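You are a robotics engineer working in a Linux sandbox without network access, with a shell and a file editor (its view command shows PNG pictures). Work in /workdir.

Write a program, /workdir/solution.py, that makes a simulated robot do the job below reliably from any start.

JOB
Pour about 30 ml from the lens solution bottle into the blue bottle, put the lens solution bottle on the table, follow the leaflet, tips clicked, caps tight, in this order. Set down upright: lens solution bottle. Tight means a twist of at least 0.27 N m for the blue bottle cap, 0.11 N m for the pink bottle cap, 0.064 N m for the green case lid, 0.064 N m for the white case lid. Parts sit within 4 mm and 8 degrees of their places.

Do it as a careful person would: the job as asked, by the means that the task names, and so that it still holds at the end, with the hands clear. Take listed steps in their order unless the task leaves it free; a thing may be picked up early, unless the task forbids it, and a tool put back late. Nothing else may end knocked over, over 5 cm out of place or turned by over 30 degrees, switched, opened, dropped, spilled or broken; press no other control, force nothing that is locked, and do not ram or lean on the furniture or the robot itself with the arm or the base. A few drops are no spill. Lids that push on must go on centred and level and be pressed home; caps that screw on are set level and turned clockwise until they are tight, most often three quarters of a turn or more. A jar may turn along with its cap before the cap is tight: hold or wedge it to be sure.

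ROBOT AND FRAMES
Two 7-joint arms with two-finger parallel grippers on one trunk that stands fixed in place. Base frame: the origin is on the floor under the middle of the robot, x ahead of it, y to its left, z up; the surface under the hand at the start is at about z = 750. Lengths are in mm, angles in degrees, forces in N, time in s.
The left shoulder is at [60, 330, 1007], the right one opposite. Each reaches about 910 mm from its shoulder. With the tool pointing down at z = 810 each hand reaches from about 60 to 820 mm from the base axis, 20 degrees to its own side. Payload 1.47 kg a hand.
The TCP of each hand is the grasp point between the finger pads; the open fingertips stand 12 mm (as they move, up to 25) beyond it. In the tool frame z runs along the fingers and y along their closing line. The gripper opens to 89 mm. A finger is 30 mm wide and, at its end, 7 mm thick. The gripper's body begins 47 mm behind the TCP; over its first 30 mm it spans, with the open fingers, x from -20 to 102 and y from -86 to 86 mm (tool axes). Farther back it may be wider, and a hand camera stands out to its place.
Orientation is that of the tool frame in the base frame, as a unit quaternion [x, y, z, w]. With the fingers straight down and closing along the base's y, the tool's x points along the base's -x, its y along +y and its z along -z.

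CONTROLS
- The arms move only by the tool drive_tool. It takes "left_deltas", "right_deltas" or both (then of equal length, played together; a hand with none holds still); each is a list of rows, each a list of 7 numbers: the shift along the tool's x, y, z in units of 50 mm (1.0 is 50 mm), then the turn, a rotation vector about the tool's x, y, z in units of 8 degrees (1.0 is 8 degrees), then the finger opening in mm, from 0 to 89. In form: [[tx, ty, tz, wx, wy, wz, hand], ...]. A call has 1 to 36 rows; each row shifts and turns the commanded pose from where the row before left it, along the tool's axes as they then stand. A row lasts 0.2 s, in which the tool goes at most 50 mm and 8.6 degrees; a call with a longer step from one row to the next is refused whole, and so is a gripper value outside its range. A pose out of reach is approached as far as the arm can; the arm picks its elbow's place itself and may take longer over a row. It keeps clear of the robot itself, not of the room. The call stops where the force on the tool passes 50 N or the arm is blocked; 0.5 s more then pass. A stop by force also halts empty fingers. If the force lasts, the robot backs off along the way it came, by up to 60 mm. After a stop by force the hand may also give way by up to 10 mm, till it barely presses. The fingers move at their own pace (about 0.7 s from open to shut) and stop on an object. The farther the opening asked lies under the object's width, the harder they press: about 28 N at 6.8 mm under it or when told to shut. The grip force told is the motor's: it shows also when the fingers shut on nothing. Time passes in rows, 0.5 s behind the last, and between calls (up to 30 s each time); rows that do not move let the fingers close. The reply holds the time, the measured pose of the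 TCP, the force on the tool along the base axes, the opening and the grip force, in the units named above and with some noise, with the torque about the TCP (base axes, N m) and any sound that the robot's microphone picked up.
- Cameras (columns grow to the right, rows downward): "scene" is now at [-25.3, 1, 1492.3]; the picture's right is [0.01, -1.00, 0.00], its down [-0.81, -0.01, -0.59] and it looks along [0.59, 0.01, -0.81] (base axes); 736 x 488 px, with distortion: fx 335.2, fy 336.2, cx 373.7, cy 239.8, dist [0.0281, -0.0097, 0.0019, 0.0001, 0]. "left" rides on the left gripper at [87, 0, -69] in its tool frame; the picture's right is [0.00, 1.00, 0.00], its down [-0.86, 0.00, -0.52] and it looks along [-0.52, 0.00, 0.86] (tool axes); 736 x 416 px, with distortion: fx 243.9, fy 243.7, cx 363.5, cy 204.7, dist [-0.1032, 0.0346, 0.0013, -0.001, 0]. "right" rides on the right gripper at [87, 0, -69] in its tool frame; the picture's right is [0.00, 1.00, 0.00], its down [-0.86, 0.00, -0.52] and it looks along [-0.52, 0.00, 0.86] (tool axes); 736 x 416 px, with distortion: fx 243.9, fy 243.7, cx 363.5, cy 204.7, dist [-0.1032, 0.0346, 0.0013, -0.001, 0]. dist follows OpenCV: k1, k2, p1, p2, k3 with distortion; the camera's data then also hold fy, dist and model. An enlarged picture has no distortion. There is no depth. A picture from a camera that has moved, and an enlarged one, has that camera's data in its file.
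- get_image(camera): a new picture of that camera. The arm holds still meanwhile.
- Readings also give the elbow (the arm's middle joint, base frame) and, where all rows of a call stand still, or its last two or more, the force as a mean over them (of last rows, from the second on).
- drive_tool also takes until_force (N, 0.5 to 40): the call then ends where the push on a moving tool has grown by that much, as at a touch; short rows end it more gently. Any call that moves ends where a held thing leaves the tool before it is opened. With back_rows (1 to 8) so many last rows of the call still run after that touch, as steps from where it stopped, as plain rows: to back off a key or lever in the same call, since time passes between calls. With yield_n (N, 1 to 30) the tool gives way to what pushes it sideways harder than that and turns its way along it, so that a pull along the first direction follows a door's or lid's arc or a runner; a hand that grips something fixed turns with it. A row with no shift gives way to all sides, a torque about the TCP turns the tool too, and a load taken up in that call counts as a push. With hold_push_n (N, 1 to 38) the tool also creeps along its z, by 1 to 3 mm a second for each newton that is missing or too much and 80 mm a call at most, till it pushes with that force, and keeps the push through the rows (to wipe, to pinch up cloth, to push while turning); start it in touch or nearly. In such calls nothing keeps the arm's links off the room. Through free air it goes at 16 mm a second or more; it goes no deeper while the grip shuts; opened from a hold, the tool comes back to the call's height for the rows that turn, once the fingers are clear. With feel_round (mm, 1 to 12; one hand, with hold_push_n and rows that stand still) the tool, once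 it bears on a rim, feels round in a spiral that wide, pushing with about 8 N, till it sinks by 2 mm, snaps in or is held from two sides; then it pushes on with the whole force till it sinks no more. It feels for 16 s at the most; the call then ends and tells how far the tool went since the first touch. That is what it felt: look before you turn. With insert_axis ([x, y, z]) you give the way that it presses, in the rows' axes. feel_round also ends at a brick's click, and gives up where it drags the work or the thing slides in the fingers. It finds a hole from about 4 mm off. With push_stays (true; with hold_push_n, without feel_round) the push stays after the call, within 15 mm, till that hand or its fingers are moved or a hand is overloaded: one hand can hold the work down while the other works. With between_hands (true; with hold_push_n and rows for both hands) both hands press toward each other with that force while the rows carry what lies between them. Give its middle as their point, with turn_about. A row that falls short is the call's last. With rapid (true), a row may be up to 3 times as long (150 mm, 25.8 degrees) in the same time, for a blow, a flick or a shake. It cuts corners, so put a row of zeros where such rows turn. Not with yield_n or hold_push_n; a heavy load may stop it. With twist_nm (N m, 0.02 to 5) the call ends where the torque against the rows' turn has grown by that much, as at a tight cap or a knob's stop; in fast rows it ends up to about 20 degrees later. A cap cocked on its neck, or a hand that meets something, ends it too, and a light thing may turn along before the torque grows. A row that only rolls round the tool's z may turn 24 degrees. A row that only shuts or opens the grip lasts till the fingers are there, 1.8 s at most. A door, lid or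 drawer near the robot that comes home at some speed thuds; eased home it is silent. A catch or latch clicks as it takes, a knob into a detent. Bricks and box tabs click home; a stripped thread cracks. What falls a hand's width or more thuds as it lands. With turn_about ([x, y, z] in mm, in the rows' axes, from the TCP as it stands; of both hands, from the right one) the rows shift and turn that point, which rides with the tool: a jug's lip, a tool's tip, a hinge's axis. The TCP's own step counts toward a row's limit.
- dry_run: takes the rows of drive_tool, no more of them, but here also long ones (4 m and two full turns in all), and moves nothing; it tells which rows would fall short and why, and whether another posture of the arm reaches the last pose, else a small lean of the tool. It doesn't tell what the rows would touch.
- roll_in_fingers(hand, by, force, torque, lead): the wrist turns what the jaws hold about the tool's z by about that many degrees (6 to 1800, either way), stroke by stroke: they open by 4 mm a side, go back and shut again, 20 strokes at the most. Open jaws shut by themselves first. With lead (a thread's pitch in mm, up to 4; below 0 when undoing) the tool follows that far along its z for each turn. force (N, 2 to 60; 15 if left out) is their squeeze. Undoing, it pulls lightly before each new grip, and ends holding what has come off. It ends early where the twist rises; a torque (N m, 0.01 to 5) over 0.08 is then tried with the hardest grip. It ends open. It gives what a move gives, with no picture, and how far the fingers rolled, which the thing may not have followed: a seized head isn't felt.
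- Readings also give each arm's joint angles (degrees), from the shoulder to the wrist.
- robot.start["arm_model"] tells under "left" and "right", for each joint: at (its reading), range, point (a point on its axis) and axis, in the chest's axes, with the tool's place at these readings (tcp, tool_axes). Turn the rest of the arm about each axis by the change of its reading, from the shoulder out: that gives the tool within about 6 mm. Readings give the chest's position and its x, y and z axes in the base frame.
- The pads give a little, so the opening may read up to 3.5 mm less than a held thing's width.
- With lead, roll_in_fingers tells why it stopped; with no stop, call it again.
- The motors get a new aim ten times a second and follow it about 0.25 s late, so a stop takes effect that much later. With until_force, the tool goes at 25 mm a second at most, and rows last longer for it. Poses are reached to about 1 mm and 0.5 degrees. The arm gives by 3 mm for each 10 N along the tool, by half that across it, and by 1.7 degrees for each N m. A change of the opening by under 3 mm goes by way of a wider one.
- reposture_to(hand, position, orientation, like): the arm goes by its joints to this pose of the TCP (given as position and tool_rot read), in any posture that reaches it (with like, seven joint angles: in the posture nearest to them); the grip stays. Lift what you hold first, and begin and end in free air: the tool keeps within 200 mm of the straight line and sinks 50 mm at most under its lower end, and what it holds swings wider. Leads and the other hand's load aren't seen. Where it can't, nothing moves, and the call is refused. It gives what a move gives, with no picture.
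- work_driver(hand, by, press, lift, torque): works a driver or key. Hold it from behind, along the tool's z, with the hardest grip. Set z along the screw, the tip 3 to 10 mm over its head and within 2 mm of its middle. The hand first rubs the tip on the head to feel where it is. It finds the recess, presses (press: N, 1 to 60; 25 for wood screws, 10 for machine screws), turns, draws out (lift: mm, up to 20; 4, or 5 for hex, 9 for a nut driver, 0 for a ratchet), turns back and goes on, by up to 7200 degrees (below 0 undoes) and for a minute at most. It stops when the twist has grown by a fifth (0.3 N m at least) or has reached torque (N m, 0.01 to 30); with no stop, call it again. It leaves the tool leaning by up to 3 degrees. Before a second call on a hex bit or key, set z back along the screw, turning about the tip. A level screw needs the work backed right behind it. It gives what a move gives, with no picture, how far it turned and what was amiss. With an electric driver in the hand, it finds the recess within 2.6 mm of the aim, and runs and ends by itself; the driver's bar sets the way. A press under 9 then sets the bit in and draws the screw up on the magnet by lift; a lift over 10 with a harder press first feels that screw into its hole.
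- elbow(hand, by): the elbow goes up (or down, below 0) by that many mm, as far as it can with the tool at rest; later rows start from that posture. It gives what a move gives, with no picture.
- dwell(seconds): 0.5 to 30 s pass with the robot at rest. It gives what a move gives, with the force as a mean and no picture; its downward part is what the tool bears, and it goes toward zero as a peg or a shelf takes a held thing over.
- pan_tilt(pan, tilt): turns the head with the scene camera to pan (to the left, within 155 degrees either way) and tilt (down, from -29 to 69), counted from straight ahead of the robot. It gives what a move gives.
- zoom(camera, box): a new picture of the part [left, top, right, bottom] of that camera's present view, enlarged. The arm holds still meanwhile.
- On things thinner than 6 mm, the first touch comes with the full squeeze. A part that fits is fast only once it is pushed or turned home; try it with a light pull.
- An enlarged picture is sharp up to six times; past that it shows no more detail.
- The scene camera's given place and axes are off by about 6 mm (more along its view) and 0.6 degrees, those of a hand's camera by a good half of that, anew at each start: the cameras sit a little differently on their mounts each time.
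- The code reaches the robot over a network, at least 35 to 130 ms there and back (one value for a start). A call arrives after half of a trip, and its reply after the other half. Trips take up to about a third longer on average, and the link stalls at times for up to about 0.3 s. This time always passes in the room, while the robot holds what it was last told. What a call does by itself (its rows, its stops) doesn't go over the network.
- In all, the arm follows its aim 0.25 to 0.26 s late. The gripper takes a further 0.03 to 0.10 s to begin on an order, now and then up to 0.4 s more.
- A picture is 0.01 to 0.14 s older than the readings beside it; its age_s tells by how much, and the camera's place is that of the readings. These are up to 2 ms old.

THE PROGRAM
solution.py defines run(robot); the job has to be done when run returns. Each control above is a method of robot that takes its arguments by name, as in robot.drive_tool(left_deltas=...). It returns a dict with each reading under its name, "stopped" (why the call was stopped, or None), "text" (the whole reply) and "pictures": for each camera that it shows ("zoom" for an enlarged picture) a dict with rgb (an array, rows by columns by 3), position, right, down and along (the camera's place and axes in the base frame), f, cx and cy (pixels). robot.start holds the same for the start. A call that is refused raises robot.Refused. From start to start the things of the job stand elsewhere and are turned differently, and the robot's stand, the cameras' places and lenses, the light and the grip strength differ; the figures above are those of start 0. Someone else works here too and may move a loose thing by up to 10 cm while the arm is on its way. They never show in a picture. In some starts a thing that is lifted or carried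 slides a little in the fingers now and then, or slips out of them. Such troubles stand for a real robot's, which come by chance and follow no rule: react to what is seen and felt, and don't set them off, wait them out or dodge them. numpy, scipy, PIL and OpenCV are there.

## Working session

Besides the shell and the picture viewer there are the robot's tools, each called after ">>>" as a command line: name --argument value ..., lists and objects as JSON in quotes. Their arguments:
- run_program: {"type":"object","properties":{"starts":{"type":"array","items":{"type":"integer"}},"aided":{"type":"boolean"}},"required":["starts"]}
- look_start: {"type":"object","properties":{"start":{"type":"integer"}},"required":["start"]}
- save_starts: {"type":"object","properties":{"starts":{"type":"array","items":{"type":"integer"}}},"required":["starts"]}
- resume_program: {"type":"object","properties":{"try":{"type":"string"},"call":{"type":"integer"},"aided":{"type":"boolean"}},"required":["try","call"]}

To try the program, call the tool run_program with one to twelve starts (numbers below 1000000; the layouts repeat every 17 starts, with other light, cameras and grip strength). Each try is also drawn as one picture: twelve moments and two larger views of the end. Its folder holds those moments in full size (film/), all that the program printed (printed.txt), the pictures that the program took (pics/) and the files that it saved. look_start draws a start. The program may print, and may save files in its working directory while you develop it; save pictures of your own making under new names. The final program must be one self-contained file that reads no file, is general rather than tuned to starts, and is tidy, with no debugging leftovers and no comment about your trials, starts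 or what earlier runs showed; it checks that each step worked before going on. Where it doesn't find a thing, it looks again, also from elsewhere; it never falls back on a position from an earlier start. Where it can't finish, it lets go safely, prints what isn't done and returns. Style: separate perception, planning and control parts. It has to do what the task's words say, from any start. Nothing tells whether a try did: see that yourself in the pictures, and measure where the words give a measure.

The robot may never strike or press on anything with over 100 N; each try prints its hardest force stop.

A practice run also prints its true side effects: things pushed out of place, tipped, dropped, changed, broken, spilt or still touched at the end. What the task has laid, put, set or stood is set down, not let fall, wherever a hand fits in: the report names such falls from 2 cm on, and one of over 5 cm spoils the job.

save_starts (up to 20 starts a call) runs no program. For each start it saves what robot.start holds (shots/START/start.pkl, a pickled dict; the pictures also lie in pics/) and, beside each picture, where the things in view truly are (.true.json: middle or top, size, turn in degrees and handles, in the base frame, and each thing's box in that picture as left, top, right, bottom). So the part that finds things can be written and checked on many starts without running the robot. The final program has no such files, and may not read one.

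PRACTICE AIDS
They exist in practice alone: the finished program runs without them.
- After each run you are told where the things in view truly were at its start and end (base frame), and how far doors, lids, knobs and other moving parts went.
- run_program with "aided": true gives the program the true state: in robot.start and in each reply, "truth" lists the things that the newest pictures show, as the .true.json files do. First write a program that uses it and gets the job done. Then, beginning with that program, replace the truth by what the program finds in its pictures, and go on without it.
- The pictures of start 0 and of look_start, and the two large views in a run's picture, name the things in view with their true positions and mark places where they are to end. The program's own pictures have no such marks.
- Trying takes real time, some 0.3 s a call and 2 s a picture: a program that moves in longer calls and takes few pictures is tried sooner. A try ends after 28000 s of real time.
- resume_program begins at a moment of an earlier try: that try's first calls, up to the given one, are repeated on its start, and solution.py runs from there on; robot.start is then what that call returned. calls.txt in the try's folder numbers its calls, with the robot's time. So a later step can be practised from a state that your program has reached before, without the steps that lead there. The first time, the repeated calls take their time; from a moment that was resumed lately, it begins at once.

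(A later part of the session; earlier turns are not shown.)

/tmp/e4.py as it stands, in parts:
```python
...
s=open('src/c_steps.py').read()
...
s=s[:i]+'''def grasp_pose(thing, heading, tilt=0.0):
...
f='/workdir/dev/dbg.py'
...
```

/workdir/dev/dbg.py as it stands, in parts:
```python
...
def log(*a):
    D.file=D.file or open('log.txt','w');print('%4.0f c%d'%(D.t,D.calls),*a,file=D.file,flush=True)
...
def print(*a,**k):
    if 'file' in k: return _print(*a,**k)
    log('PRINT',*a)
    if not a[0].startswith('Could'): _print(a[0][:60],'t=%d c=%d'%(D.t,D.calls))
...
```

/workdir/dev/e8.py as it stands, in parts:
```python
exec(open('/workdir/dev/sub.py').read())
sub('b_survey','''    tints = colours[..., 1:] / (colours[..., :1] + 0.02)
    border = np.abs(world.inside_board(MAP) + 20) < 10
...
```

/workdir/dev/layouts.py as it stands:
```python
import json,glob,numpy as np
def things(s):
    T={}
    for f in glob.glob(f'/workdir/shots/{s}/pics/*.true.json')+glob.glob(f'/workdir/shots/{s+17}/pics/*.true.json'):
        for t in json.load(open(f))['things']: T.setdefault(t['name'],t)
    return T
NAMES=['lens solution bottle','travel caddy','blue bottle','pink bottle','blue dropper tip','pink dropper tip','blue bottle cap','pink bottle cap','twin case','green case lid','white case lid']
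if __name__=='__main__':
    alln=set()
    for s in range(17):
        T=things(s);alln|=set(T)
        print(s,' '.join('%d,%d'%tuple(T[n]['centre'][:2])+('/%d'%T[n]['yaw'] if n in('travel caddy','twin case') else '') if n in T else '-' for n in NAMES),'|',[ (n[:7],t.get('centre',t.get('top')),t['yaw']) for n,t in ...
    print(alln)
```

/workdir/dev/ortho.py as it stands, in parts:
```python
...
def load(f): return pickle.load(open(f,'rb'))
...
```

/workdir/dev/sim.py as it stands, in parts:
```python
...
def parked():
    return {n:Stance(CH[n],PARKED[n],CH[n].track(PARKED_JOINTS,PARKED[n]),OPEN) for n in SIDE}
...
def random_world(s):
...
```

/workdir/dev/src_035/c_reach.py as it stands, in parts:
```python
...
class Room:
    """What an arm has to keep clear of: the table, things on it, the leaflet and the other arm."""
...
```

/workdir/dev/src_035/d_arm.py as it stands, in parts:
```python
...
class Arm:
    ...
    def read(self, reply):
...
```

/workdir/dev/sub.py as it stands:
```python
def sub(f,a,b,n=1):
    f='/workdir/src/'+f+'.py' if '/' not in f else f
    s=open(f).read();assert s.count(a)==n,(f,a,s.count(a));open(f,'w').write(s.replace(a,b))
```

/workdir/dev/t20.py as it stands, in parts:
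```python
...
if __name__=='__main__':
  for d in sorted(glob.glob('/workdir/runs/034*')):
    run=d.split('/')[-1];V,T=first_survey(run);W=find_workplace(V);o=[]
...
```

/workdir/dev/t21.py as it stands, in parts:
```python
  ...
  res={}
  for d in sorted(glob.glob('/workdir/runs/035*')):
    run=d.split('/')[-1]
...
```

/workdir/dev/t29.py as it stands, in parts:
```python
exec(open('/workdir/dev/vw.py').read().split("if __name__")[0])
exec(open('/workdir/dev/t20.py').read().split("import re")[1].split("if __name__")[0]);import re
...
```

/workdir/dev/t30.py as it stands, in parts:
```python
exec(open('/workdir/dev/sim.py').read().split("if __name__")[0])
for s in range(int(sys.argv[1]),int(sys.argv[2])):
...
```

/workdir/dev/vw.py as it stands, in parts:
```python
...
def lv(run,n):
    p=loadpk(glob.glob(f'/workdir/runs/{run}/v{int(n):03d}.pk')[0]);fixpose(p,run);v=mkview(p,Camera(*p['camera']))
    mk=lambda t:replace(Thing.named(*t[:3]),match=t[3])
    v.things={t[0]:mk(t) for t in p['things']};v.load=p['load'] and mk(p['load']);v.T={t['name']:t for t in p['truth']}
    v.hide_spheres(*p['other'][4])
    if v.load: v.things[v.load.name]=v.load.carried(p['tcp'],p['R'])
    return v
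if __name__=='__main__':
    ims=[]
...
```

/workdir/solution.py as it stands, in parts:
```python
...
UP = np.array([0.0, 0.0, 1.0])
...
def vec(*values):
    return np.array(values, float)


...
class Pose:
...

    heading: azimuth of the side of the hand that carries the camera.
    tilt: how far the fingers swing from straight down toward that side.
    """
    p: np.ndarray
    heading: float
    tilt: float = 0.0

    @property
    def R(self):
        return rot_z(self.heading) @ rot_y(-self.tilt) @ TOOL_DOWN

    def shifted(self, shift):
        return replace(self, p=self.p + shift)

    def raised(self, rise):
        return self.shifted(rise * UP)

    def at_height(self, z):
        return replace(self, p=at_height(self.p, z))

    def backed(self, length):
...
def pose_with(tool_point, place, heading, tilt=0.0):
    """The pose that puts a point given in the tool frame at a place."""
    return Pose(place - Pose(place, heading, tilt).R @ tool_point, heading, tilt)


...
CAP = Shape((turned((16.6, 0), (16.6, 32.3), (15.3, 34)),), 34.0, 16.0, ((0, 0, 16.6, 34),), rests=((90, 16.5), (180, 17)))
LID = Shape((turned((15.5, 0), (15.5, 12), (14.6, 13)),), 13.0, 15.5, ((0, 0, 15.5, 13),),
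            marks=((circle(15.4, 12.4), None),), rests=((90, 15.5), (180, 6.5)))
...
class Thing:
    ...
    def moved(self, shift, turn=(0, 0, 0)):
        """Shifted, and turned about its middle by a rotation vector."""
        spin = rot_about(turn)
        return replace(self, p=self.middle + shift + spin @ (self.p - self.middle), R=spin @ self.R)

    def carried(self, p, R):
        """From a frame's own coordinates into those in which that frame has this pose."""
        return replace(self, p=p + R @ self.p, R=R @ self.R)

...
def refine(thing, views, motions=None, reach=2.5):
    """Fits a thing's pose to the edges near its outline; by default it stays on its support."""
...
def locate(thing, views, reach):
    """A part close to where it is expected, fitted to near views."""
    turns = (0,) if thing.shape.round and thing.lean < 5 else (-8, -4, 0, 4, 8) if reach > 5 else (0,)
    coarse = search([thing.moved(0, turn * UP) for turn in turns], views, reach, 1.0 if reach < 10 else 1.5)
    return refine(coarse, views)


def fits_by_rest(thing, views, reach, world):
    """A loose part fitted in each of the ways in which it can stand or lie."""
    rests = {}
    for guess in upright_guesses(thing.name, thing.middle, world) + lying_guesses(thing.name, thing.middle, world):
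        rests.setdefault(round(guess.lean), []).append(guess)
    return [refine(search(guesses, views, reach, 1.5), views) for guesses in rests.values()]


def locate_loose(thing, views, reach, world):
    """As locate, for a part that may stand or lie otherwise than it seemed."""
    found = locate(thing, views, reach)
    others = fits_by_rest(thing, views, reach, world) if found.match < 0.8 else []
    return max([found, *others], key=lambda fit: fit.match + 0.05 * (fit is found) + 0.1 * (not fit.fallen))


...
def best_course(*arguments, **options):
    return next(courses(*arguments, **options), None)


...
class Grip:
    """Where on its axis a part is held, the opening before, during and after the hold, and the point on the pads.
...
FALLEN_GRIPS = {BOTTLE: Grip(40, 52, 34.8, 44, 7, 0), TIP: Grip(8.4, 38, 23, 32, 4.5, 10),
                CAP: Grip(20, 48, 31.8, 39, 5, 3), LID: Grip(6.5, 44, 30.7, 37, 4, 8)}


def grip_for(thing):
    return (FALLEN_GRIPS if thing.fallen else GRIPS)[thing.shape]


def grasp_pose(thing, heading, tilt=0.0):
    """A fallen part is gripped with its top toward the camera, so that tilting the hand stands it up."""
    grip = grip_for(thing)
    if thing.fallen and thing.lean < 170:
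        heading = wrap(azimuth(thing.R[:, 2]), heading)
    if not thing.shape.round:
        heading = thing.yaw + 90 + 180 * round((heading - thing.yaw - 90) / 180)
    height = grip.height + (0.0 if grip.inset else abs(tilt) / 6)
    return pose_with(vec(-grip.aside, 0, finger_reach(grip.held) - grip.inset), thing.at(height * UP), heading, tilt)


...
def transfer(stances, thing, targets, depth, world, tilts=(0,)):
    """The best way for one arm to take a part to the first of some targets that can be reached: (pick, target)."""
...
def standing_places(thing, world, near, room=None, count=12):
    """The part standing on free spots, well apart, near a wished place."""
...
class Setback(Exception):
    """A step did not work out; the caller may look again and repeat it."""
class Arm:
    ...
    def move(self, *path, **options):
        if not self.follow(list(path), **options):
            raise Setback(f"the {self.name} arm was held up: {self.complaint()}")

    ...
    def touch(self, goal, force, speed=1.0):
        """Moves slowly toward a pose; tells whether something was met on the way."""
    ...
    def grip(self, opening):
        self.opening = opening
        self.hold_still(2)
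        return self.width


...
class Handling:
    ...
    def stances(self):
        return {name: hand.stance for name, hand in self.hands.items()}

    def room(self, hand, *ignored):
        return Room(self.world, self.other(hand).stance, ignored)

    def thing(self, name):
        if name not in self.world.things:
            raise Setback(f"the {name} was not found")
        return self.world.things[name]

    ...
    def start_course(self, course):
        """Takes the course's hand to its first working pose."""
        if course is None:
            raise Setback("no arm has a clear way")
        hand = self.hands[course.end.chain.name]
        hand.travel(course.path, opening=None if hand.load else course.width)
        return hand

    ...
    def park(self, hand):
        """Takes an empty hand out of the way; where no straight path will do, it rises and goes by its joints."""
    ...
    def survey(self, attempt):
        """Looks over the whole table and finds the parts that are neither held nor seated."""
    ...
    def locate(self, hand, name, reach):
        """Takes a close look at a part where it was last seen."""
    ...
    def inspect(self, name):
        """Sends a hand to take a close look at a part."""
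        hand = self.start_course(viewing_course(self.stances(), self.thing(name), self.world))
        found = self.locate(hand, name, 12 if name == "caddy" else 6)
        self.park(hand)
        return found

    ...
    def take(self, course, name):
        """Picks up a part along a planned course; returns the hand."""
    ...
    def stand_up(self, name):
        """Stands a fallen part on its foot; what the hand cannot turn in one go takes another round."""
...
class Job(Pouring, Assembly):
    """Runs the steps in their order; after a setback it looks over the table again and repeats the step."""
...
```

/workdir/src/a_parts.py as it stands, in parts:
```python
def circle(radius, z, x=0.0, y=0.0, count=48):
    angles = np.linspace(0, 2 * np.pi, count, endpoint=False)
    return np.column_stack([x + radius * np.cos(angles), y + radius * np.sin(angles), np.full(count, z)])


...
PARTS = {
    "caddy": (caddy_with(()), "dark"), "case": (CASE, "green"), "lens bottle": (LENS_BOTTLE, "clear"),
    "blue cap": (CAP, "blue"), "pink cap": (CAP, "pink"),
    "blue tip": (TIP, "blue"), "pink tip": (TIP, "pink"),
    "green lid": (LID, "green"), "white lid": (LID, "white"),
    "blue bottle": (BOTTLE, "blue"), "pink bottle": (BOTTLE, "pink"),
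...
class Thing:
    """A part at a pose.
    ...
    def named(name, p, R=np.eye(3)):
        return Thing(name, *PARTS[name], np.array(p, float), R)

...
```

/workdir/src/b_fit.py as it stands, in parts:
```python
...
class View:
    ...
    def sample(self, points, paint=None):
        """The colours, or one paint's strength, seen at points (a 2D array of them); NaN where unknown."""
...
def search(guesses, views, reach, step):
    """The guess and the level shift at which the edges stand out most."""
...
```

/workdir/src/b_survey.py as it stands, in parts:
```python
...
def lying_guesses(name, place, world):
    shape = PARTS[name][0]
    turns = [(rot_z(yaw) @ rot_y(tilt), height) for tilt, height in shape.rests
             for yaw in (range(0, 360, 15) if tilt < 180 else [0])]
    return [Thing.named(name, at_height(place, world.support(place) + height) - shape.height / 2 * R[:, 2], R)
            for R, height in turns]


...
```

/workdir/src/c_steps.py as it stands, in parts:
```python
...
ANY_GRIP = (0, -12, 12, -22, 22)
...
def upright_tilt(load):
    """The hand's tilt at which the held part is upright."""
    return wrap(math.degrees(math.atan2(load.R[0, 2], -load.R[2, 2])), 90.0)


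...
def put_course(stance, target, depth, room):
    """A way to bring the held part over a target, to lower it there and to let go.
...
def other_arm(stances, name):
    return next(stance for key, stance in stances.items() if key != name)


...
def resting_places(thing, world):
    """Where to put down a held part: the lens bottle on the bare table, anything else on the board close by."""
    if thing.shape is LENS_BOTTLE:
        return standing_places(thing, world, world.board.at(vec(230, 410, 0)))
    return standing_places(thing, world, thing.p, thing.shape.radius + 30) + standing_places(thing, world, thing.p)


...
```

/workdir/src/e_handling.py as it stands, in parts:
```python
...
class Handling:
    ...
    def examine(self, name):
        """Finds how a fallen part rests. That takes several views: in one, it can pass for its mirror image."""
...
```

```bash
cd /workdir
for f in $(grep -l "slipped out" runs/0[23]*/log.txt); do echo "== $f"; grep -n -B3 -A9 "PRINT.*slipped out" $f | grep -v "veto\|survey\|touch" | cut -c1-170; done 2>/dev/null | head -90
```

```text
== runs/033_start0/log.txt
113- 609 c361 put_down blue tip
114- 613 c363    ! drive_tool heard: thud stopped in row 8 (left hand): the held thing left the tool; the commanded pose is now the measured one
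115- 613 c363    SETBACK in move the blue tip slipped out of the fingers
116: 613 c363 PRINT Could not seat the blue tip at attempt 3: the blue tip slipped out of the fingers
117- 626 c370    MOVED blue bottle [559. -89. 841.] -> [ 483. -168.  776.] tilt 90
119- 679 c397 take blue tip None
120- 679 c397    SETBACK in start_course no arm has a clear way
121- 679 c397 PRINT Could not seat the blue tip at attempt 4: no arm has a clear way
123- 739 c428 take blue tip None
124- 739 c428    SETBACK in start_course no arm has a clear way
125- 739 c428 PRINT Could not seat the blue tip at attempt 5: no arm has a clear way
== runs/033_start5/log.txt
150- 756 c465 put_down pink tip
151- 760 c467    ! drive_tool stopped in row 7 (right hand): the held thing left the tool; the commanded pose is now the measured one
152- 760 c467    SETBACK in move the pink tip slipped out of the fingers
153: 760 c467 PRINT Could not seat the pink tip at attempt 2: the pink tip slipped out of the fingers
154- 773 c474    MOVED blue bottle [ 431. -117.  800.] -> [ 432. -124.  800.] tilt 0
155- 773 c474    MOVED travel caddy [458. -82. 772.] -> [457. -87. 772.] tilt 0
156- 773 c474    MOVED pink bottle [440. -43. 841.] -> [498.  26. 776.] tilt 90
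157- 773 c474    MOVED blue dropper tip [ 431. -117.  843.] -> [ 432. -124.  843.] tilt 0
159- 826 c501 take pink tip left h30 t0 cost 0.4
160- 838 c505  v105 see pink tip m0.39 at [490.09  69.11 770.  ] err [-10.91   0.11  -6.  ] lean 0/90 moved 15.6
161- 838 c505    SETBACK in locate the pink tip is not where it was
162- 838 c505 PRINT Could not seat the pink tip at attempt 3: the pink tip is not where it was
== runs/034_start1/log.txt
73- 466 c241   grip 34.8 28.0 [-0.06 -0.09 -0.02]
74- 472 c246    ! drive_tool stopped in row 11 (left hand): the held thing left the tool; the commanded pose is now the measured one
75- 472 c246    SETBACK in move the pink bottle slipped out of the fingers
76: 472 c246 PRINT Could not seat the pink bottle at attempt 1: the pink bottle slipped out of the fingers
78- 536 c280 take pink bottle right h20 t0 cost 0.1
79- 546 c284  v74 see pink bottle m0.75 at [336.43 -17.08 796.  ] err [ 0.43 -0.08  0.  ] lean 0/0 moved 0.5
81- 553 c288  v75 see pink bottle m0.74 at [336.56 -16.86 796.  ] err [0.56 0.14 0.  ] lean 0/0 moved 0.3
82- 554 c289   grip 35.7 27.8 [ 0.06 -0.02  0.1 ]
83- 564 c297  v77 see caddy m1.00 at [ 381.74 -190.38  772.  ] err [-0.26  0.62  0.  ] lean 0/0 yaw 0.1 moved 0.1
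84- 564 c298  v78 load pink bottle True m0.71/0.74 s0.3 true [-0.48  0.03 -0.1 ] lean 0/0 w 35.7
== runs/034_start4/log.txt
245-1343 c875 put_down white lid
246-1343 c876  v151 load white lid False m0.08/0.70 s15.6 true [ -0.12  -0.05 -64.02] lean 0/3 w 27.2
248:1355 c879 PRINT Could not seat the white lid at attempt 7: the white lid slipped out of the fingers
249-1361 c881 PRINT Could not seat the white lid at attempt 8: it found no way there; nothing moved
250-1361 c881 STEP clear the hands
251-1361 c881 PRINT Could not clear the hands at attempt 1: it found no way there; nothing moved
252-1361 c881 PRINT Could not clear the hands at attempt 2: it found no way there; nothing moved
253-1361 c881 PRINT Could not clear the hands at attempt 3: it found no way there; nothing moved
254-1361 c881 PRINT Could not clear the hands at attempt 4: it found no way there; nothing moved
255-1361 c881 PRINT Could not clear the hands at attempt 5: it found no way there; nothing moved
256-1361 c881 PRINT Could not clear the hands at attempt 6: it found no way there; nothing moved
257-1361 c881 PRINT Could not clear the hands at attempt 7: it found no way there; nothing moved
== runs/034_start5/log.txt
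81- 474 c260   grip 35.0 27.5 [-0.06 -0.16 -0.04]
82- 479 c265    ! drive_tool stopped in row 9 (right hand): the held thing left the tool; the commanded pose is now the measured one
83- 479 c265    SETBACK in move the pink bottle slipped out of the fingers
84: 479 c265 PRINT Could not seat the pink bottle at attempt 1: the pink bottle slipped out of the fingers
86- 546 c301 take pink bottle right h20 t0 cost 0.1
87- 556 c305  v82 see pink bottle m0.82 at [ 591.31 -148.25  796.  ] err [ 0.31 -0.25  0.  ] lean 0/0 moved 0.8
89- 562 c309  v83 see pink bottle m0.84 at [ 591.24 -147.73  796.  ] err [0.24 0.27 0.  ] lean 0/0 moved 0.5
90- 565 c312   grip 34.8 27.9 [-0.05  0.12 -0.1 ]
91- 575 c320  v85 see caddy m0.88 at [458.98 -80.28 772.  ] err [-0.02  0.72  0.  ] lean 0/0 yaw -0.5 moved 0.1
92- 575 c321  v86 load pink bottle True m0.71/0.84 s0.0 true [-0.99 -0.22  0.3 ] lean 0/0 w 34.8
== runs/035_start12/log.txt
162-1059 c777   grip 62.8 28.4 [0.26 0.05 0.03]
163-1064 c783    ! drive_tool stopped in row 9 (right hand): the held thing left the tool; the commanded pose is now the measured one
164-1064 c783    SETBACK in move the case slipped out of the fingers
165:1064 c783 PRINT Could not seat the case at attempt 1: the case slipped out of the fingers
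167-1128 c828 take case right h92 t0 cost 0.5
168-1140 c832  v114 see case m0.97 at [614.17 -63.68 767.  ] err [ 0.17 -0.68  0.  ] lean 0/0 yaw -0.1 moved 1.0
170-1144 c836  v115 see case m0.89 at [614.01 -63.38 767.  ] err [ 0.01 -0.38  0.  ] lean 0/0 yaw 0.0 moved 0.3
171-1150 c842   grip 62.6 27.9 [-0.13  0.09  0.06]
172-1161 c850  v117 see caddy m0.97 at [425.22 -84.81 772.  ] err [0.22 0.19 0.  ] lean 0/0 yaw -0.6 moved 0.7
173-1161 c851  v118 load case True m0.86/0.85 s-0.1 true [-0.11  0.45 -0.8 ] lean 0/0 w 62.6
== runs/035_start22/log.txt
85- 521 c309  v73 see blue tip m0.75 at [462.65  61.57 770.  ] err [-0.35 -0.43  0.  ] lean 0/0 moved 0.4
86- 525 c313   grip 11.9 28.1 [-0.2  -0.16  0.09]
87- 528 c316    SETBACK in move the blue tip slipped out of the fingers
88: 528 c316 PRINT Could not seat the blue tip at attempt 1: the blue tip slipped out of the fingers
89- 529 c318    ! drive_tool stopped in row 1 (left hand): the held thing left the tool; the commanded pose is now the measured one
90- 529 c318    SETBACK in move the left arm was held up: stopped in row 1 (left hand): the held thing left the tool; the commanded pose is now the measured one
91- 529 c318 PRINT Could not seat the blue tip at attempt 2: the left arm was held up: stopped in row 1 (left hand): the held thing left the tool; the commanded pose is n
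93- 597 c361 take blue tip left h30 t0 cost 0.2
94- 610 c365  v81 see blue tip m0.98 at [461.88  60.85 770.  ] err [-0.12 -0.15  0.  ] lean 0/0 moved 0.4
96- 615 c369  v82 see blue tip m0.83 at [462.04  61.02 770.  ] err [0.04 0.02 0.  ] lean 0/0 moved 0.2
97- 617 c371   grip 12.3 27.4 [-0.05  0.21 -0.13]
```

```bash
cd /workdir; cat > dev/p_topple.py <<'EOF'
def topple(s,name,grip_tilt,tilt):
    t=s.thing(name);places=standing_places(t,s.world,vec(430,0,0),70)
    hand=s.take(transfer(s.stances(),t,places,0,s.world,(grip_tilt,))[0],name)
    opts=[]
    for tg in places[:4]:
        for h in range(0,360,20):
            p=pose_with(hand.load.middle,tg.p+60*UP,h,tilt);p=p.raised(tg.p[2]+6-hand.load.carried(p.p,p.R).lowest)
            opts.append((0,[p.raised(40),p]))
    c=best_course(hand.stance,opts,s.room(hand),900);s.start_course(c);hand.touch(c.poses[-1].raised(-10),3.,3.)
    th=hand.held;hand.load=None;hand.grip(hand.width+12);hand.move(hand.aim.raised(60),speed=10.);s.park(hand)
    s.world.things[name]=replace(th,match=0.)
def fix(s,name):
    if not s.world.attempt: s.survey(1)
    s.stand_up(name);r=s.inspect(name)
    if r.fallen: raise Setback('still fallen')
def once(f):
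    done=[]
    def g():
        if not done: done.append(1);f()
    return g
Job.steps=lambda s:[("find",s.get_ready)]+[x for n,a,b in(("pink cap",0,58),("pink bottle",0,55),("green lid",-22,48)) for x in(("topple "+n,once(functools.partial(topple,s,n,a,b))),("fix "+n,functools.partial(fix,s,n)))]
Job.ATTEMPTS=4
EOF
cat src/*.py dev/dbg.py dev/p_topple.py > solution.py
```

```text
(no output)
```

>>> run_program --starts '[5]' --aided true

```text
start 5: the program ran to its end; ended at 668 s after 413 calls; force stops 0; side effects: none; picture: runs/040_start5/film.png
truly, at the start (base frame, mm): lens solution bottle middle [488.0, 308.0, 828.0], turned 126.0 degrees; blue bottle middle [366.0, -18.0, 796.0], turned -46.0 degrees; table top [715.0, -20.0, 750.0], turned -90.0 degrees; travel caddy middle [459.0, -80.0, 772.0], turned 85.0 degrees; pink bottle middle [618.0, -169.0, 796.0], turned -74.0 degrees; twin case middle [571.0, 181.0, 767.0], turned 160.0 degrees; blue dropper tip middle [463.0, 62.0, 770.0], turned 66.0 degrees; blue bottle cap middle [535.0, 89.0, 775.0], turned -92.0 degrees; pink dropper tip middle [352.0, -371.0, 770.0], turned -31.0 degrees; pink bottle cap middle [562.0, -224.0, 775.0], turned 99.0 degrees; green case lid middle [474.0, 165.0, 764.0], turned 175.0 degrees; white case lid middle [431.0, -270.0, 764.0], turned 90.0 degrees; cream work board middle [476.0, -89.0, 754.0], turned -93.0 degrees
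truly, at the end (base frame, mm): lens solution bottle middle [488.0, 308.0, 828.0], turned 126.0 degrees; blue bottle middle [366.0, -18.0, 796.0], turned -46.0 degrees; table top [715.0, -20.0, 750.0], turned -90.0 degrees; travel caddy middle [459.0, -80.0, 772.0], turned 85.0 degrees; pink bottle middle [618.0, -169.0, 796.0], turned -74.0 degrees; twin case middle [571.0, 181.0, 767.0], turned 160.0 degrees; blue dropper tip middle [463.0, 62.0, 770.0], turned 66.0 degrees; blue bottle cap middle [535.0, 89.0, 775.0], turned -92.0 degrees; pink dropper tip middle [352.0, -371.0, 770.0], turned -31.0 degrees; pink bottle cap middle [543.0, -273.0, 775.0], turned -44.0 degrees; green case lid middle [398.0, 122.0, 764.0], turned 69.0 degrees; white case lid middle [431.0, -270.0, 764.0], turned 90.0 degrees
truly, parts that move: lens solution bottle flip lid turns from 0 (shut) to 150 (open) degrees: -0 at the start, -0 to -0 on the way, -0 at the end
The job is done. t=667 c=413
```

```bash
cd /workdir; grep -v "veto\|touch False\| grip \|lean 0/0 moved" runs/040_start5/log.txt | cut -c1-150 | tail -n +5
```

```text
 154 c97 STEP topple pink cap
 154 c98 take pink cap right h0 t0 cost 0.1
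 183 c117   touch True short [-0.07  0.12  2.97] F [-0.8 -0.4  0.7]
 195 c123 STEP fix pink cap
 253 c161 survey caddy 1/0.91 lens bottle 1/0.63 blue cap 0/0.64 green lid 0/0.66 white lid 1/1.00 pink bottle 1/0.78 blue tip 0/0.89 case 1/0.53 pink
 263 c166  v26 see pink cap m0.27 at [ 533.54 -279.8   775.  ] err [-3.46  2.2   1.  ] lean 0/90 moved 0.5
 263 c166   refit m0.95 at [ 537.47 -282.2   774.5 ] err [ 0.47 -0.2   0.5 ] lean 90/90
 269 c169 PRINT Could not fix pink cap at attempt 1: still fallen
 317 c205 survey caddy 0/0.87 lens bottle 1/0.60 blue cap 0/0.66 green lid 1/0.68 white lid 1/1.00 pink bottle 1/0.80 blue tip 1/0.84 case 1/0.50 pink
 360 c230  v34 examined pink cap m1.00 at [ 537.21 -282.42  774.5 ] err [ 0.21 -0.42  0.5 ] lean 90/90
 360 c231 take pink cap right h-119 t-30 cost 0.8
 369 c235  v35 see pink cap m0.99 at [ 536.88 -283.03  774.5 ] err [-0.12 -1.03  0.5 ] lean 90/90 moved 0.7
 378 c243 put_down pink cap
 380 c245  v37 load pink cap True m0.72/0.74 s0.0 true [-0.92  0.26  1.47] lean 90/90 w 31.8
 394 c250   touch True short [ 0.51 -1.81 26.19] F [ 0.4 -0.1 -0.3]
 421 c264 STEP topple pink bottle
 421 c265 take pink bottle None
 421 c265    SETBACK in start_course no arm has a clear way
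 421 c265 PRINT Could not topple pink bottle at attempt 1: no arm has a clear way
 485 c303 survey caddy 0/0.91 lens bottle 1/0.66 blue cap 0/0.70 green lid 1/0.66 white lid 1/0.98 pink bottle 1/0.77 blue tip 1/0.91 case 1/0.52 pink
 485 c303 STEP fix pink bottle
 546 c340 survey caddy 1/0.90 lens bottle 1/0.62 blue cap 0/0.62 green lid 0/0.67 white lid 1/1.00 pink bottle 1/0.76 blue tip 0/0.85 case 1/0.50 pink
 562 c347 STEP topple green lid
 562 c349 take green lid left h0 t-22 cost 0.6
 592 c367   touch True short [1.27 0.7  3.86] F [ 0.5 -0.4  1.3]
 606 c373 STEP fix green lid
 652 c404 survey caddy 1/0.89 lens bottle 0/0.61 blue cap 0/0.62 white lid 1/0.90 pink bottle 1/0.73 blue tip 0/0.84 case 1/0.54 pink tip 1/0.85 blue 
 661 c410  v61 see green lid m1.00 at [397.9  122.55 764.5 ] err [-0.1   0.55  0.5 ] lean 0/180 moved 2.7
 668 c413 STEP clear the hands
 668 c413 PRINT The job is done.
```

```bash
cd /workdir; a=$(grep -h "see green lid" runs/035_start12/log.txt | head -1 | grep -o 'v[0-9]*' | head -1| tr -d v); b=$(grep -h "see white lid" runs/035_start12/log.txt | head -1 | grep -o 'v[0-9]*' | head -1| tr -d v);  c=$(grep -h "see pink cap" runs/035_start12/log.txt | head -1 | grep -o 'v[0-9]*' | head -1| tr -d v); python3 dev/vw.py 4 040_5:61 035_12:$a 035_12:$b 035_12:$c
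```

```text
(no output)
```

View /workdir/pics/t.png

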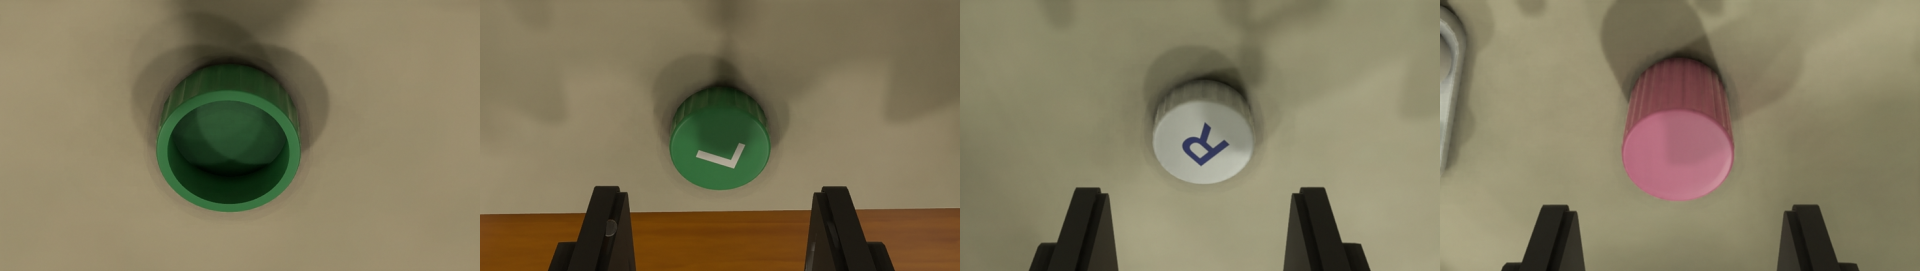

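```bash
cd /workdir; cat > dev/t31.py <<'EOF'
exec(open('/workdir/dev/vw.py').read().split("if __name__")[0])
import re
def ratio(t,v):
    c=t.middle+t.shape.height/2*UP;L=v.sample(np.array([c+circle(r,0) for r in (11.6,14.3)])).mean(-1);return np.nanmedian(L[0]/L[1])
res={}
for d in sorted(glob.glob('/workdir/runs/035*'))+sorted(glob.glob('/workdir/runs/034*'))+['/workdir/runs/040_start5']:
    run=d.split('/')[-1];seen={}
    for l in open(d+'/log.txt'):
        m=re.search(r'v(\d+) see (\w+ (cap|lid)) m(\S+) at \[(.*?)\].*lean 0/(0|180)',l)
        if not m or float(m[4])<.6: continue
        seen[m[2]]=seen.get(m[2],0)+1;p=np.array(m[5].split(),float)
        if p[2]>780 or seen[m[2]]>3: continue
        v=lv(run,m[1]);t=Thing.named(m[2],p-PARTS[m[2]][0].height/2*UP);res.setdefault((m[2],m[6]),[]).append(ratio(t,v))
for k,r in res.items(): print(k,len(r),np.sort(r)[[0,min(1,len(r)-1),len(r)//2,-1]])
exec(open('/workdir/dev/sim.py').read().split("\n",1)[1].split("if __name__")[0])
for s in range(100,106):
    W=random_world(s);S=parked();o=[]
    for n in('pink cap','green lid','pink bottle'):
      for lean in (180,90):
        keep=W.things[n];g=[x for x in lying_guesses(n,keep.p,W) if abs(x.lean-lean)<2]
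        if not g: continue
        t=W.things[n]=g[(s*7)%len(g)];pick,tg=transfer(S,t,resting_places(t,W),0,W,ANY_GRIP)
        if pick: put=put_course(pick.end,tg,0,Room(W,other_arm(S,pick.end.chain.name),[n]));o.append('%s%d: %.0f>%.0f =%.0f'%(n[-3:],lean,pick.end.pose.tilt,put.end.pose.tilt,upright_tilt(pick.end.load)-put.end.pose.tilt))
        W.things[n]=keep
    print(*o,sep=' | ')
EOF
python3 -W ignore dev/t31.py
```

```text
('blue cap', '0') 44 [0.96 0.96 0.99 1.02]
('pink cap', '0') 49 [0.94 0.97 1.   1.06]
('green lid', '0') 47 [0.93 0.94 1.03 1.36]
('white lid', '0') 46 [0.98 0.99 1.01 1.12]
('green lid', '180') 1 [0.34 0.34 0.34 0.34]
cap180: -24>72 =84 | cap90: -30>60 =0 | lid180: 0>68 =112 | lid90: -24>60 =6 | tle90: -30>60 =0
cap180: -24>72 =84 | cap90: -21>69 =0 | lid180: 0>68 =112 | lid90: -21>64 =5 | tle90: -30>60 =0
cap180: -24>68 =88 | cap90: -30>60 =0 | lid180: 0>68 =112 | lid90: -24>60 =6 | tle90: -30>60 =0
cap180: -24>72 =84 | cap90: -30>60 =0 | lid180: 0>68 =112 | lid90: -24>60 =6 | tle90: -21>69 =0
cap180: -24>72 =84 | cap90: -30>60 =0 | lid180: 0>68 =112 | lid90: -24>60 =6 | tle90: -30>60 =0
cap180: -24>68 =88 | cap90: -30>60 =0 | lid180: 0>72 =108 | lid90: -15>68 =7 | tle90: -30>60 =0
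```

```bash
cd /workdir; cat > dev/e9.py <<'EOF'
exec(open('/workdir/dev/sub.py').read())
sub('a_parts','''    @property
    def lowest(self):''','''    @property
    def upturned(self):
        return self.lean > 170

    @property
    def lowest(self):''')
sub('b_survey','''def fits_by_rest(thing, views, reach, world):''','''def right_way_up(thing, views):
    """A cap or lid has much the same outline on either end; if it is upturned, its hollow is darker than its rim."""
    if thing.shape not in (CAP, LID) or (thing.fallen and not thing.upturned):
        return thing
    rings = thing.middle + np.array([circle(radius, thing.shape.height / 2) for radius in (11.6, 14.3)])
    inner, outer = np.hstack([view.sample(rings).mean(axis=-1) for view in views])
    hollow = np.sum(inner < 0.78 * outer) > np.sum(inner >= 0.78 * outer)
    return thing if hollow == thing.upturned else thing.moved(0, (0, 180, 0))


def fits_by_rest(thing, views, reach, world):''')
sub('b_survey','''    return [refine(search(guesses, views, reach, 1.5), views) for guesses in rests.values()]
''','''    return [right_way_up(refine(search(guesses, views, reach, 1.5), views), views) for guesses in rests.values()]
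''')
sub('b_survey','''    found = locate(thing, views, reach)
    others = fits''','''    found = right_way_up(locate(thing, views, reach), views)
    others = fits''')
sub('c_steps','''LID: Grip(6.5, 44, 30.7, 37, 4, 8)}


def grip_for(thing):
''','''LID: Grip(6.5, 44, 30.7, 37, 4, 8)}
UPTURNED_LID_GRIP = Grip(3, 44, 30.7, 37, 3.5, 2)


def grip_for(thing):
    if thing.shape is LID and thing.upturned:
        return UPTURNED_LID_GRIP
''')
sub('c_steps','thing.fallen and thing.lean < 170','thing.fallen and not thing.upturned',2)
EOF
python3 dev/e9.py; python3 - <<'EOF'
s=open('/workdir/dev/t31.py').read();i=s.index('res={}');j=s.index("exec(open('/workdir/dev/sim.py')")
exec(s[:i]+s[j:].replace("'pink cap','green lid','pink bottle'","'green lid',"))
EOF
sed -i 's/(("pink cap",0,58),("pink bottle",0,55),("green lid",-22,48))/(("blue bottle",0,55),("green lid",-22,48))/; s/    s.stand_up(name);r=/    s.inspect(name);s.stand_up(name);r=/' dev/p_topple.py; cat src/*.py dev/dbg.py dev/p_topple.py > solution.py
```

```text
lid180: -15>68 =97 | lid90: -24>60 =6
lid180: -15>68 =97 | lid90: -21>64 =5
lid180: -15>68 =97 | lid90: -24>60 =6
lid180: -15>72 =93 | lid90: -24>60 =6
lid180: -15>72 =93 | lid90: -24>60 =6
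lid180: -15>72 =93 | lid90: -15>68 =7
```

>>> run_program --starts '[5]' --aided true

```text
start 5: the program ran to its end; ended at 1126 s after 700 calls; force stops 0; side effects: none; picture: runs/041_start5/film.png
truly, at the start (base frame, mm): lens solution bottle middle [488.0, 308.0, 828.0], turned 126.0 degrees; blue bottle middle [366.0, -18.0, 796.0], turned -46.0 degrees; table top [715.0, -20.0, 750.0], turned -90.0 degrees; travel caddy middle [459.0, -80.0, 772.0], turned 85.0 degrees; pink bottle middle [618.0, -169.0, 796.0], turned -74.0 degrees; twin case middle [571.0, 181.0, 767.0], turned 160.0 degrees; blue dropper tip middle [463.0, 62.0, 770.0], turned 66.0 degrees; blue bottle cap middle [535.0, 89.0, 775.0], turned -92.0 degrees; pink dropper tip middle [352.0, -371.0, 770.0], turned -31.0 degrees; pink bottle cap middle [562.0, -224.0, 775.0], turned 99.0 degrees; green case lid middle [474.0, 165.0, 764.0], turned 175.0 degrees; white case lid middle [431.0, -270.0, 764.0], turned 90.0 degrees; cream work board middle [476.0, -89.0, 754.0], turned -93.0 degrees
truly, at the end (base frame, mm): lens solution bottle middle [488.0, 308.0, 828.0], turned 126.0 degrees; blue bottle middle [573.0, -336.0, 796.0], turned 15.0 degrees; table top [715.0, -20.0, 750.0], turned -90.0 degrees; travel caddy middle [459.0, -80.0, 772.0], turned 85.0 degrees; pink bottle middle [618.0, -169.0, 796.0], turned -74.0 degrees; twin case middle [571.0, 181.0, 767.0], turned 160.0 degrees; blue dropper tip middle [463.0, 62.0, 770.0], turned 66.0 degrees; blue bottle cap middle [535.0, 89.0, 775.0], turned -92.0 degrees; pink dropper tip middle [352.0, -371.0, 770.0], turned -31.0 degrees; pink bottle cap middle [562.0, -224.0, 775.0], turned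 99.0 degrees; green case lid middle [429.0, 128.0, 764.0], turned -36.0 degrees; white case lid middle [431.0, -270.0, 764.0], turned 90.0 degrees
truly, parts that move: lens solution bottle flip lid turns from 0 (shut) to 150 (open) degrees: -0 at the start, -0 to -0 on the way, -0 at the end
The job is done. t=1125 c=700
```

```bash
cd /workdir; grep -v "veto\|touch False\| grip \|survey" runs/041_start5/log.txt | cut -c1-140 | tail -n +4
```

```text
 152 c97 STEP topple blue bottle
 152 c99 take blue bottle right h-0 t0 cost 0.0
 159 c103  v17 see blue bottle m0.88 at [366.08 -17.55 796.  ] err [0.08 0.45 0.  ] lean 0/0 moved 6.4
 165 c107  v18 see blue bottle m0.84 at [366.3  -17.65 796.  ] err [0.3  0.35 0.  ] lean 0/0 moved 0.2
 184 c120   touch True short [-0.89  0.42  3.16] F [-1.  -0.6  1.5]
 197 c126 STEP fix blue bottle
 265 c169  v26 see blue bottle m0.93 at [ 541.75 -340.83  776.  ] err [-0.25  0.17  0.  ] lean 90/90 moved 1.6
 304 c196  v29 examined blue bottle m0.91 at [ 541.55 -340.78  776.  ] err [-0.45  0.22  0.  ] lean 90/90
 304 c197 take blue bottle right h-161 t-30 cost 0.5
 314 c201  v30 see blue bottle m0.86 at [ 541.86 -340.93  776.  ] err [-0.14  0.07  0.  ] lean 90/90 moved 0.3
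 325 c209 put_down blue bottle
 326 c211  v32 load blue bottle True m1.00/0.97 s-0.1 true [0.55 0.21 0.49] lean 90/91 w 34.9
 337 c215   touch True short [-1.19 -0.   24.87] F [-0.2 -0.6  0.1]
 343 c219  v33 see blue bottle m0.94 at [ 572.86 -336.12  796.  ] err [-0.14 -0.12  0.  ] lean 0/0 moved 0.2
 359 c228  v34 see blue bottle m0.93 at [ 573.57 -335.64  796.  ] err [0.57 0.36 0.  ] lean 0/0 moved 0.9
 365 c231 STEP topple green lid
 365 c233 take green lid left h-0 t-22 cost 0.6
 373 c237  v35 see green lid m0.97 at [474.51 164.48 764.5 ] err [ 0.51 -0.52  0.5 ] lean 0/0 moved 0.4
 377 c241  v36 see green lid m0.83 at [473.95 164.49 764.5 ] err [-0.05 -0.51  0.5 ] lean 0/0 moved 0.6
 394 c251   touch True short [ 0.4  -1.16  4.14] F [ 0.  -0.3  1.1]
 408 c257 STEP fix green lid
 477 c301  v44 see green lid m0.96 at [395.13 120.98 764.5 ] err [-0.87 -0.02  0.5 ] lean 0/180 moved 0.9
 477 c301   refit m0.96 at [395.13 120.98 764.5 ] err [-0.87 -0.02  0.5 ] lean 180/180
 527 c331  v47 examined green lid m0.97 at [395.51 121.16 764.5 ] err [-0.49  0.16  0.5 ] lean 180/180
 527 c333 take green lid left h0 t-15 cost 0.6
 540 c337  v48 see green lid m0.99 at [396.01 120.9  764.5 ] err [ 0.01 -0.1   0.5 ] lean 180/180 moved 0.6
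 553 c349 put_down green lid
 554 c351  v50 load green lid True m1.00/0.99 s-0.1 true [-0.49  0.54 -0.28] lean 180/180 w 30.9
 565 c355   touch True short [-0.29 -0.24 25.11] F [0.1 0.  0. ]
 569 c359  v51 see green lid m0.30 at [401.39 131.33 764.5 ] err [ 0.39  0.33 -8.5 ] lean 0/89 moved 2.0
 569 c359   refit m0.90 at [401.31 130.56 773.5 ] err [ 0.31 -0.44  0.5 ] lean 90/89
 625 c391  v54 examined green lid m0.91 at [401.43 130.78 773.5 ] err [ 0.43 -0.22  0.5 ] lean 90/89
 625 c393 take green lid left h-151 t-24 cost 0.8
 636 c397  v55 see green lid m0.96 at [400.52 130.17 773.5 ] err [-0.48 -0.83  0.5 ] lean 90/89 moved 1.1
 646 c406 put_down green lid
 647 c408  v57 load green lid True m0.96/0.94 s-0.0 true [-0.83  0.34  0.92] lean 90/89 w 30.7
 657 c412   touch True short [ 0.85  0.01 25.89] F [ 0.5 -0.4 -0.3]
 661 c416  v58 see green lid m0.79 at [413.53 127.99 764.5 ] err [-0.47 -0.01  0.5 ] lean 0/180 moved 0.8
 661 c416   refit m0.79 at [413.53 127.99 764.5 ] err [-0.47 -0.01  0.5 ] lean 180/180
 712 c447  v61 examined green lid m0.96 at [414.35 127.68 764.5 ] err [ 0.35 -0.32  0.5 ] lean 180/180
 712 c449 take green lid left h-0 t-15 cost 0.6
 724 c453  v62 see green lid m1.00 at [414.72 127.62 764.5 ] err [ 0.72 -0.38  0.5 ] lean 180/180 moved 0.4
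 737 c465 put_down green lid
 738 c467  v64 load green lid True m1.00/0.97 s-0.0 true [-0.96 -0.38 -0.05] lean 180/180 w 30.5
 749 c471   touch True short [ 0.7  -0.27 28.77] F [-0.7  1.3  1.3]
 754 c475  v65 see green lid m0.31 at [418.31 129.47 764.5 ] err [-0.69  0.47 -9.5 ] lean 0/90 moved 2.5
 754 c475   refit m0.99 at [418.78 128.92 773.5 ] err [-0.22 -0.08 -0.5 ] lean 90/90
 804 c507  v68 examined green lid m0.92 at [418.39 128.78 773.5 ] err [-0.61 -0.22 -0.5 ] lean 90/90
 804 c509 take green lid left h-152 t-24 cost 0.7
 815 c513  v69 see green lid m0.99 at [417.43 128.24 773.5 ] err [-1.57 -0.76 -0.5 ] lean 90/90 moved 1.1
 825 c522 put_down green lid
 826 c524  v71 load green lid True m0.95/0.94 s-0.0 true [-1.35 -0.61  0.27] lean 90/90 w 30.5
 842 c529   touch True short [-0.98  1.43 26.04] F [0.7 0.2 0.3]
 846 c533  v72 see green lid m0.88 at [429.39 129.86 764.5 ] err [ 0.39  0.86 -0.5 ] lean 0/178 moved 0.4
 846 c533   refit m0.88 at [429.39 129.86 764.5 ] err [ 0.39  0.86 -0.5 ] lean 180/178
 855 c536 PRINT Could not fix green lid at attempt 1: the green lid does not stay upright
 925 c580  v79 see green lid m0.97 at [429.1  129.27 764.5 ] err [ 0.1   0.27 -0.5 ] lean 180/178 moved 0.7
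 976 c610  v82 examined green lid m0.95 at [428.98 129.6  764.5 ] err [-0.02  0.6  -0.5 ] lean 180/178
 976 c612 take green lid left h10 t-15 cost 0.6
 988 c616  v83 see green lid m0.98 at [429.17 129.47 764.5 ] err [ 0.17  0.47 -0.5 ] lean 180/178 moved 0.2
 997 c624 put_down green lid
 998 c626  v85 load green lid True m1.00/0.98 s-0.0 true [-0.77  0.02 -0.41] lean 180/180 w 30.6
1008 c630   touch True short [-0.32  0.55 28.68] F [-0.1  0.1  0.2]
1013 c634  v86 see green lid m0.30 at [433.09 127.29 764.5 ] err [ 0.09  0.29 -9.5 ] lean 0/90 moved 3.8
1013 c634   refit m1.00 at [433.19 126.74 773.5 ] err [ 0.19 -0.26 -0.5 ] lean 90/90
1066 c665  v89 examined green lid m0.97 at [433.51 126.96 773.5 ] err [ 0.51 -0.04 -0.5 ] lean 90/90
1066 c667 take green lid left h9 t-24 cost 0.7
1076 c671  v90 see green lid m1.00 at [433.83 127.   773.5 ] err [ 0.83 -0.   -0.5 ] lean 90/90 moved 0.3
1083 c677 put_down green lid
1084 c679  v92 load green lid True m0.96/0.96 s-0.0 true [-1.17 -0.47 -0.69] lean 90/90 w 31.0
1094 c683   touch True short [ 0.17  0.1  25.36] F [ 0.3 -1.1 -0.6]
1099 c687  v93 see green lid m0.75 at [429.55 128.   764.5 ] err [ 0.55 -0.    0.5 ] lean 0/0 moved 1.3
1118 c697  v94 see green lid m0.97 at [429.28 128.1  764.5 ] err [0.28 0.1  0.5 ] lean 0/0 moved 0.3
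1126 c700 STEP clear the hands
1126 c700 PRINT The job is done.
```

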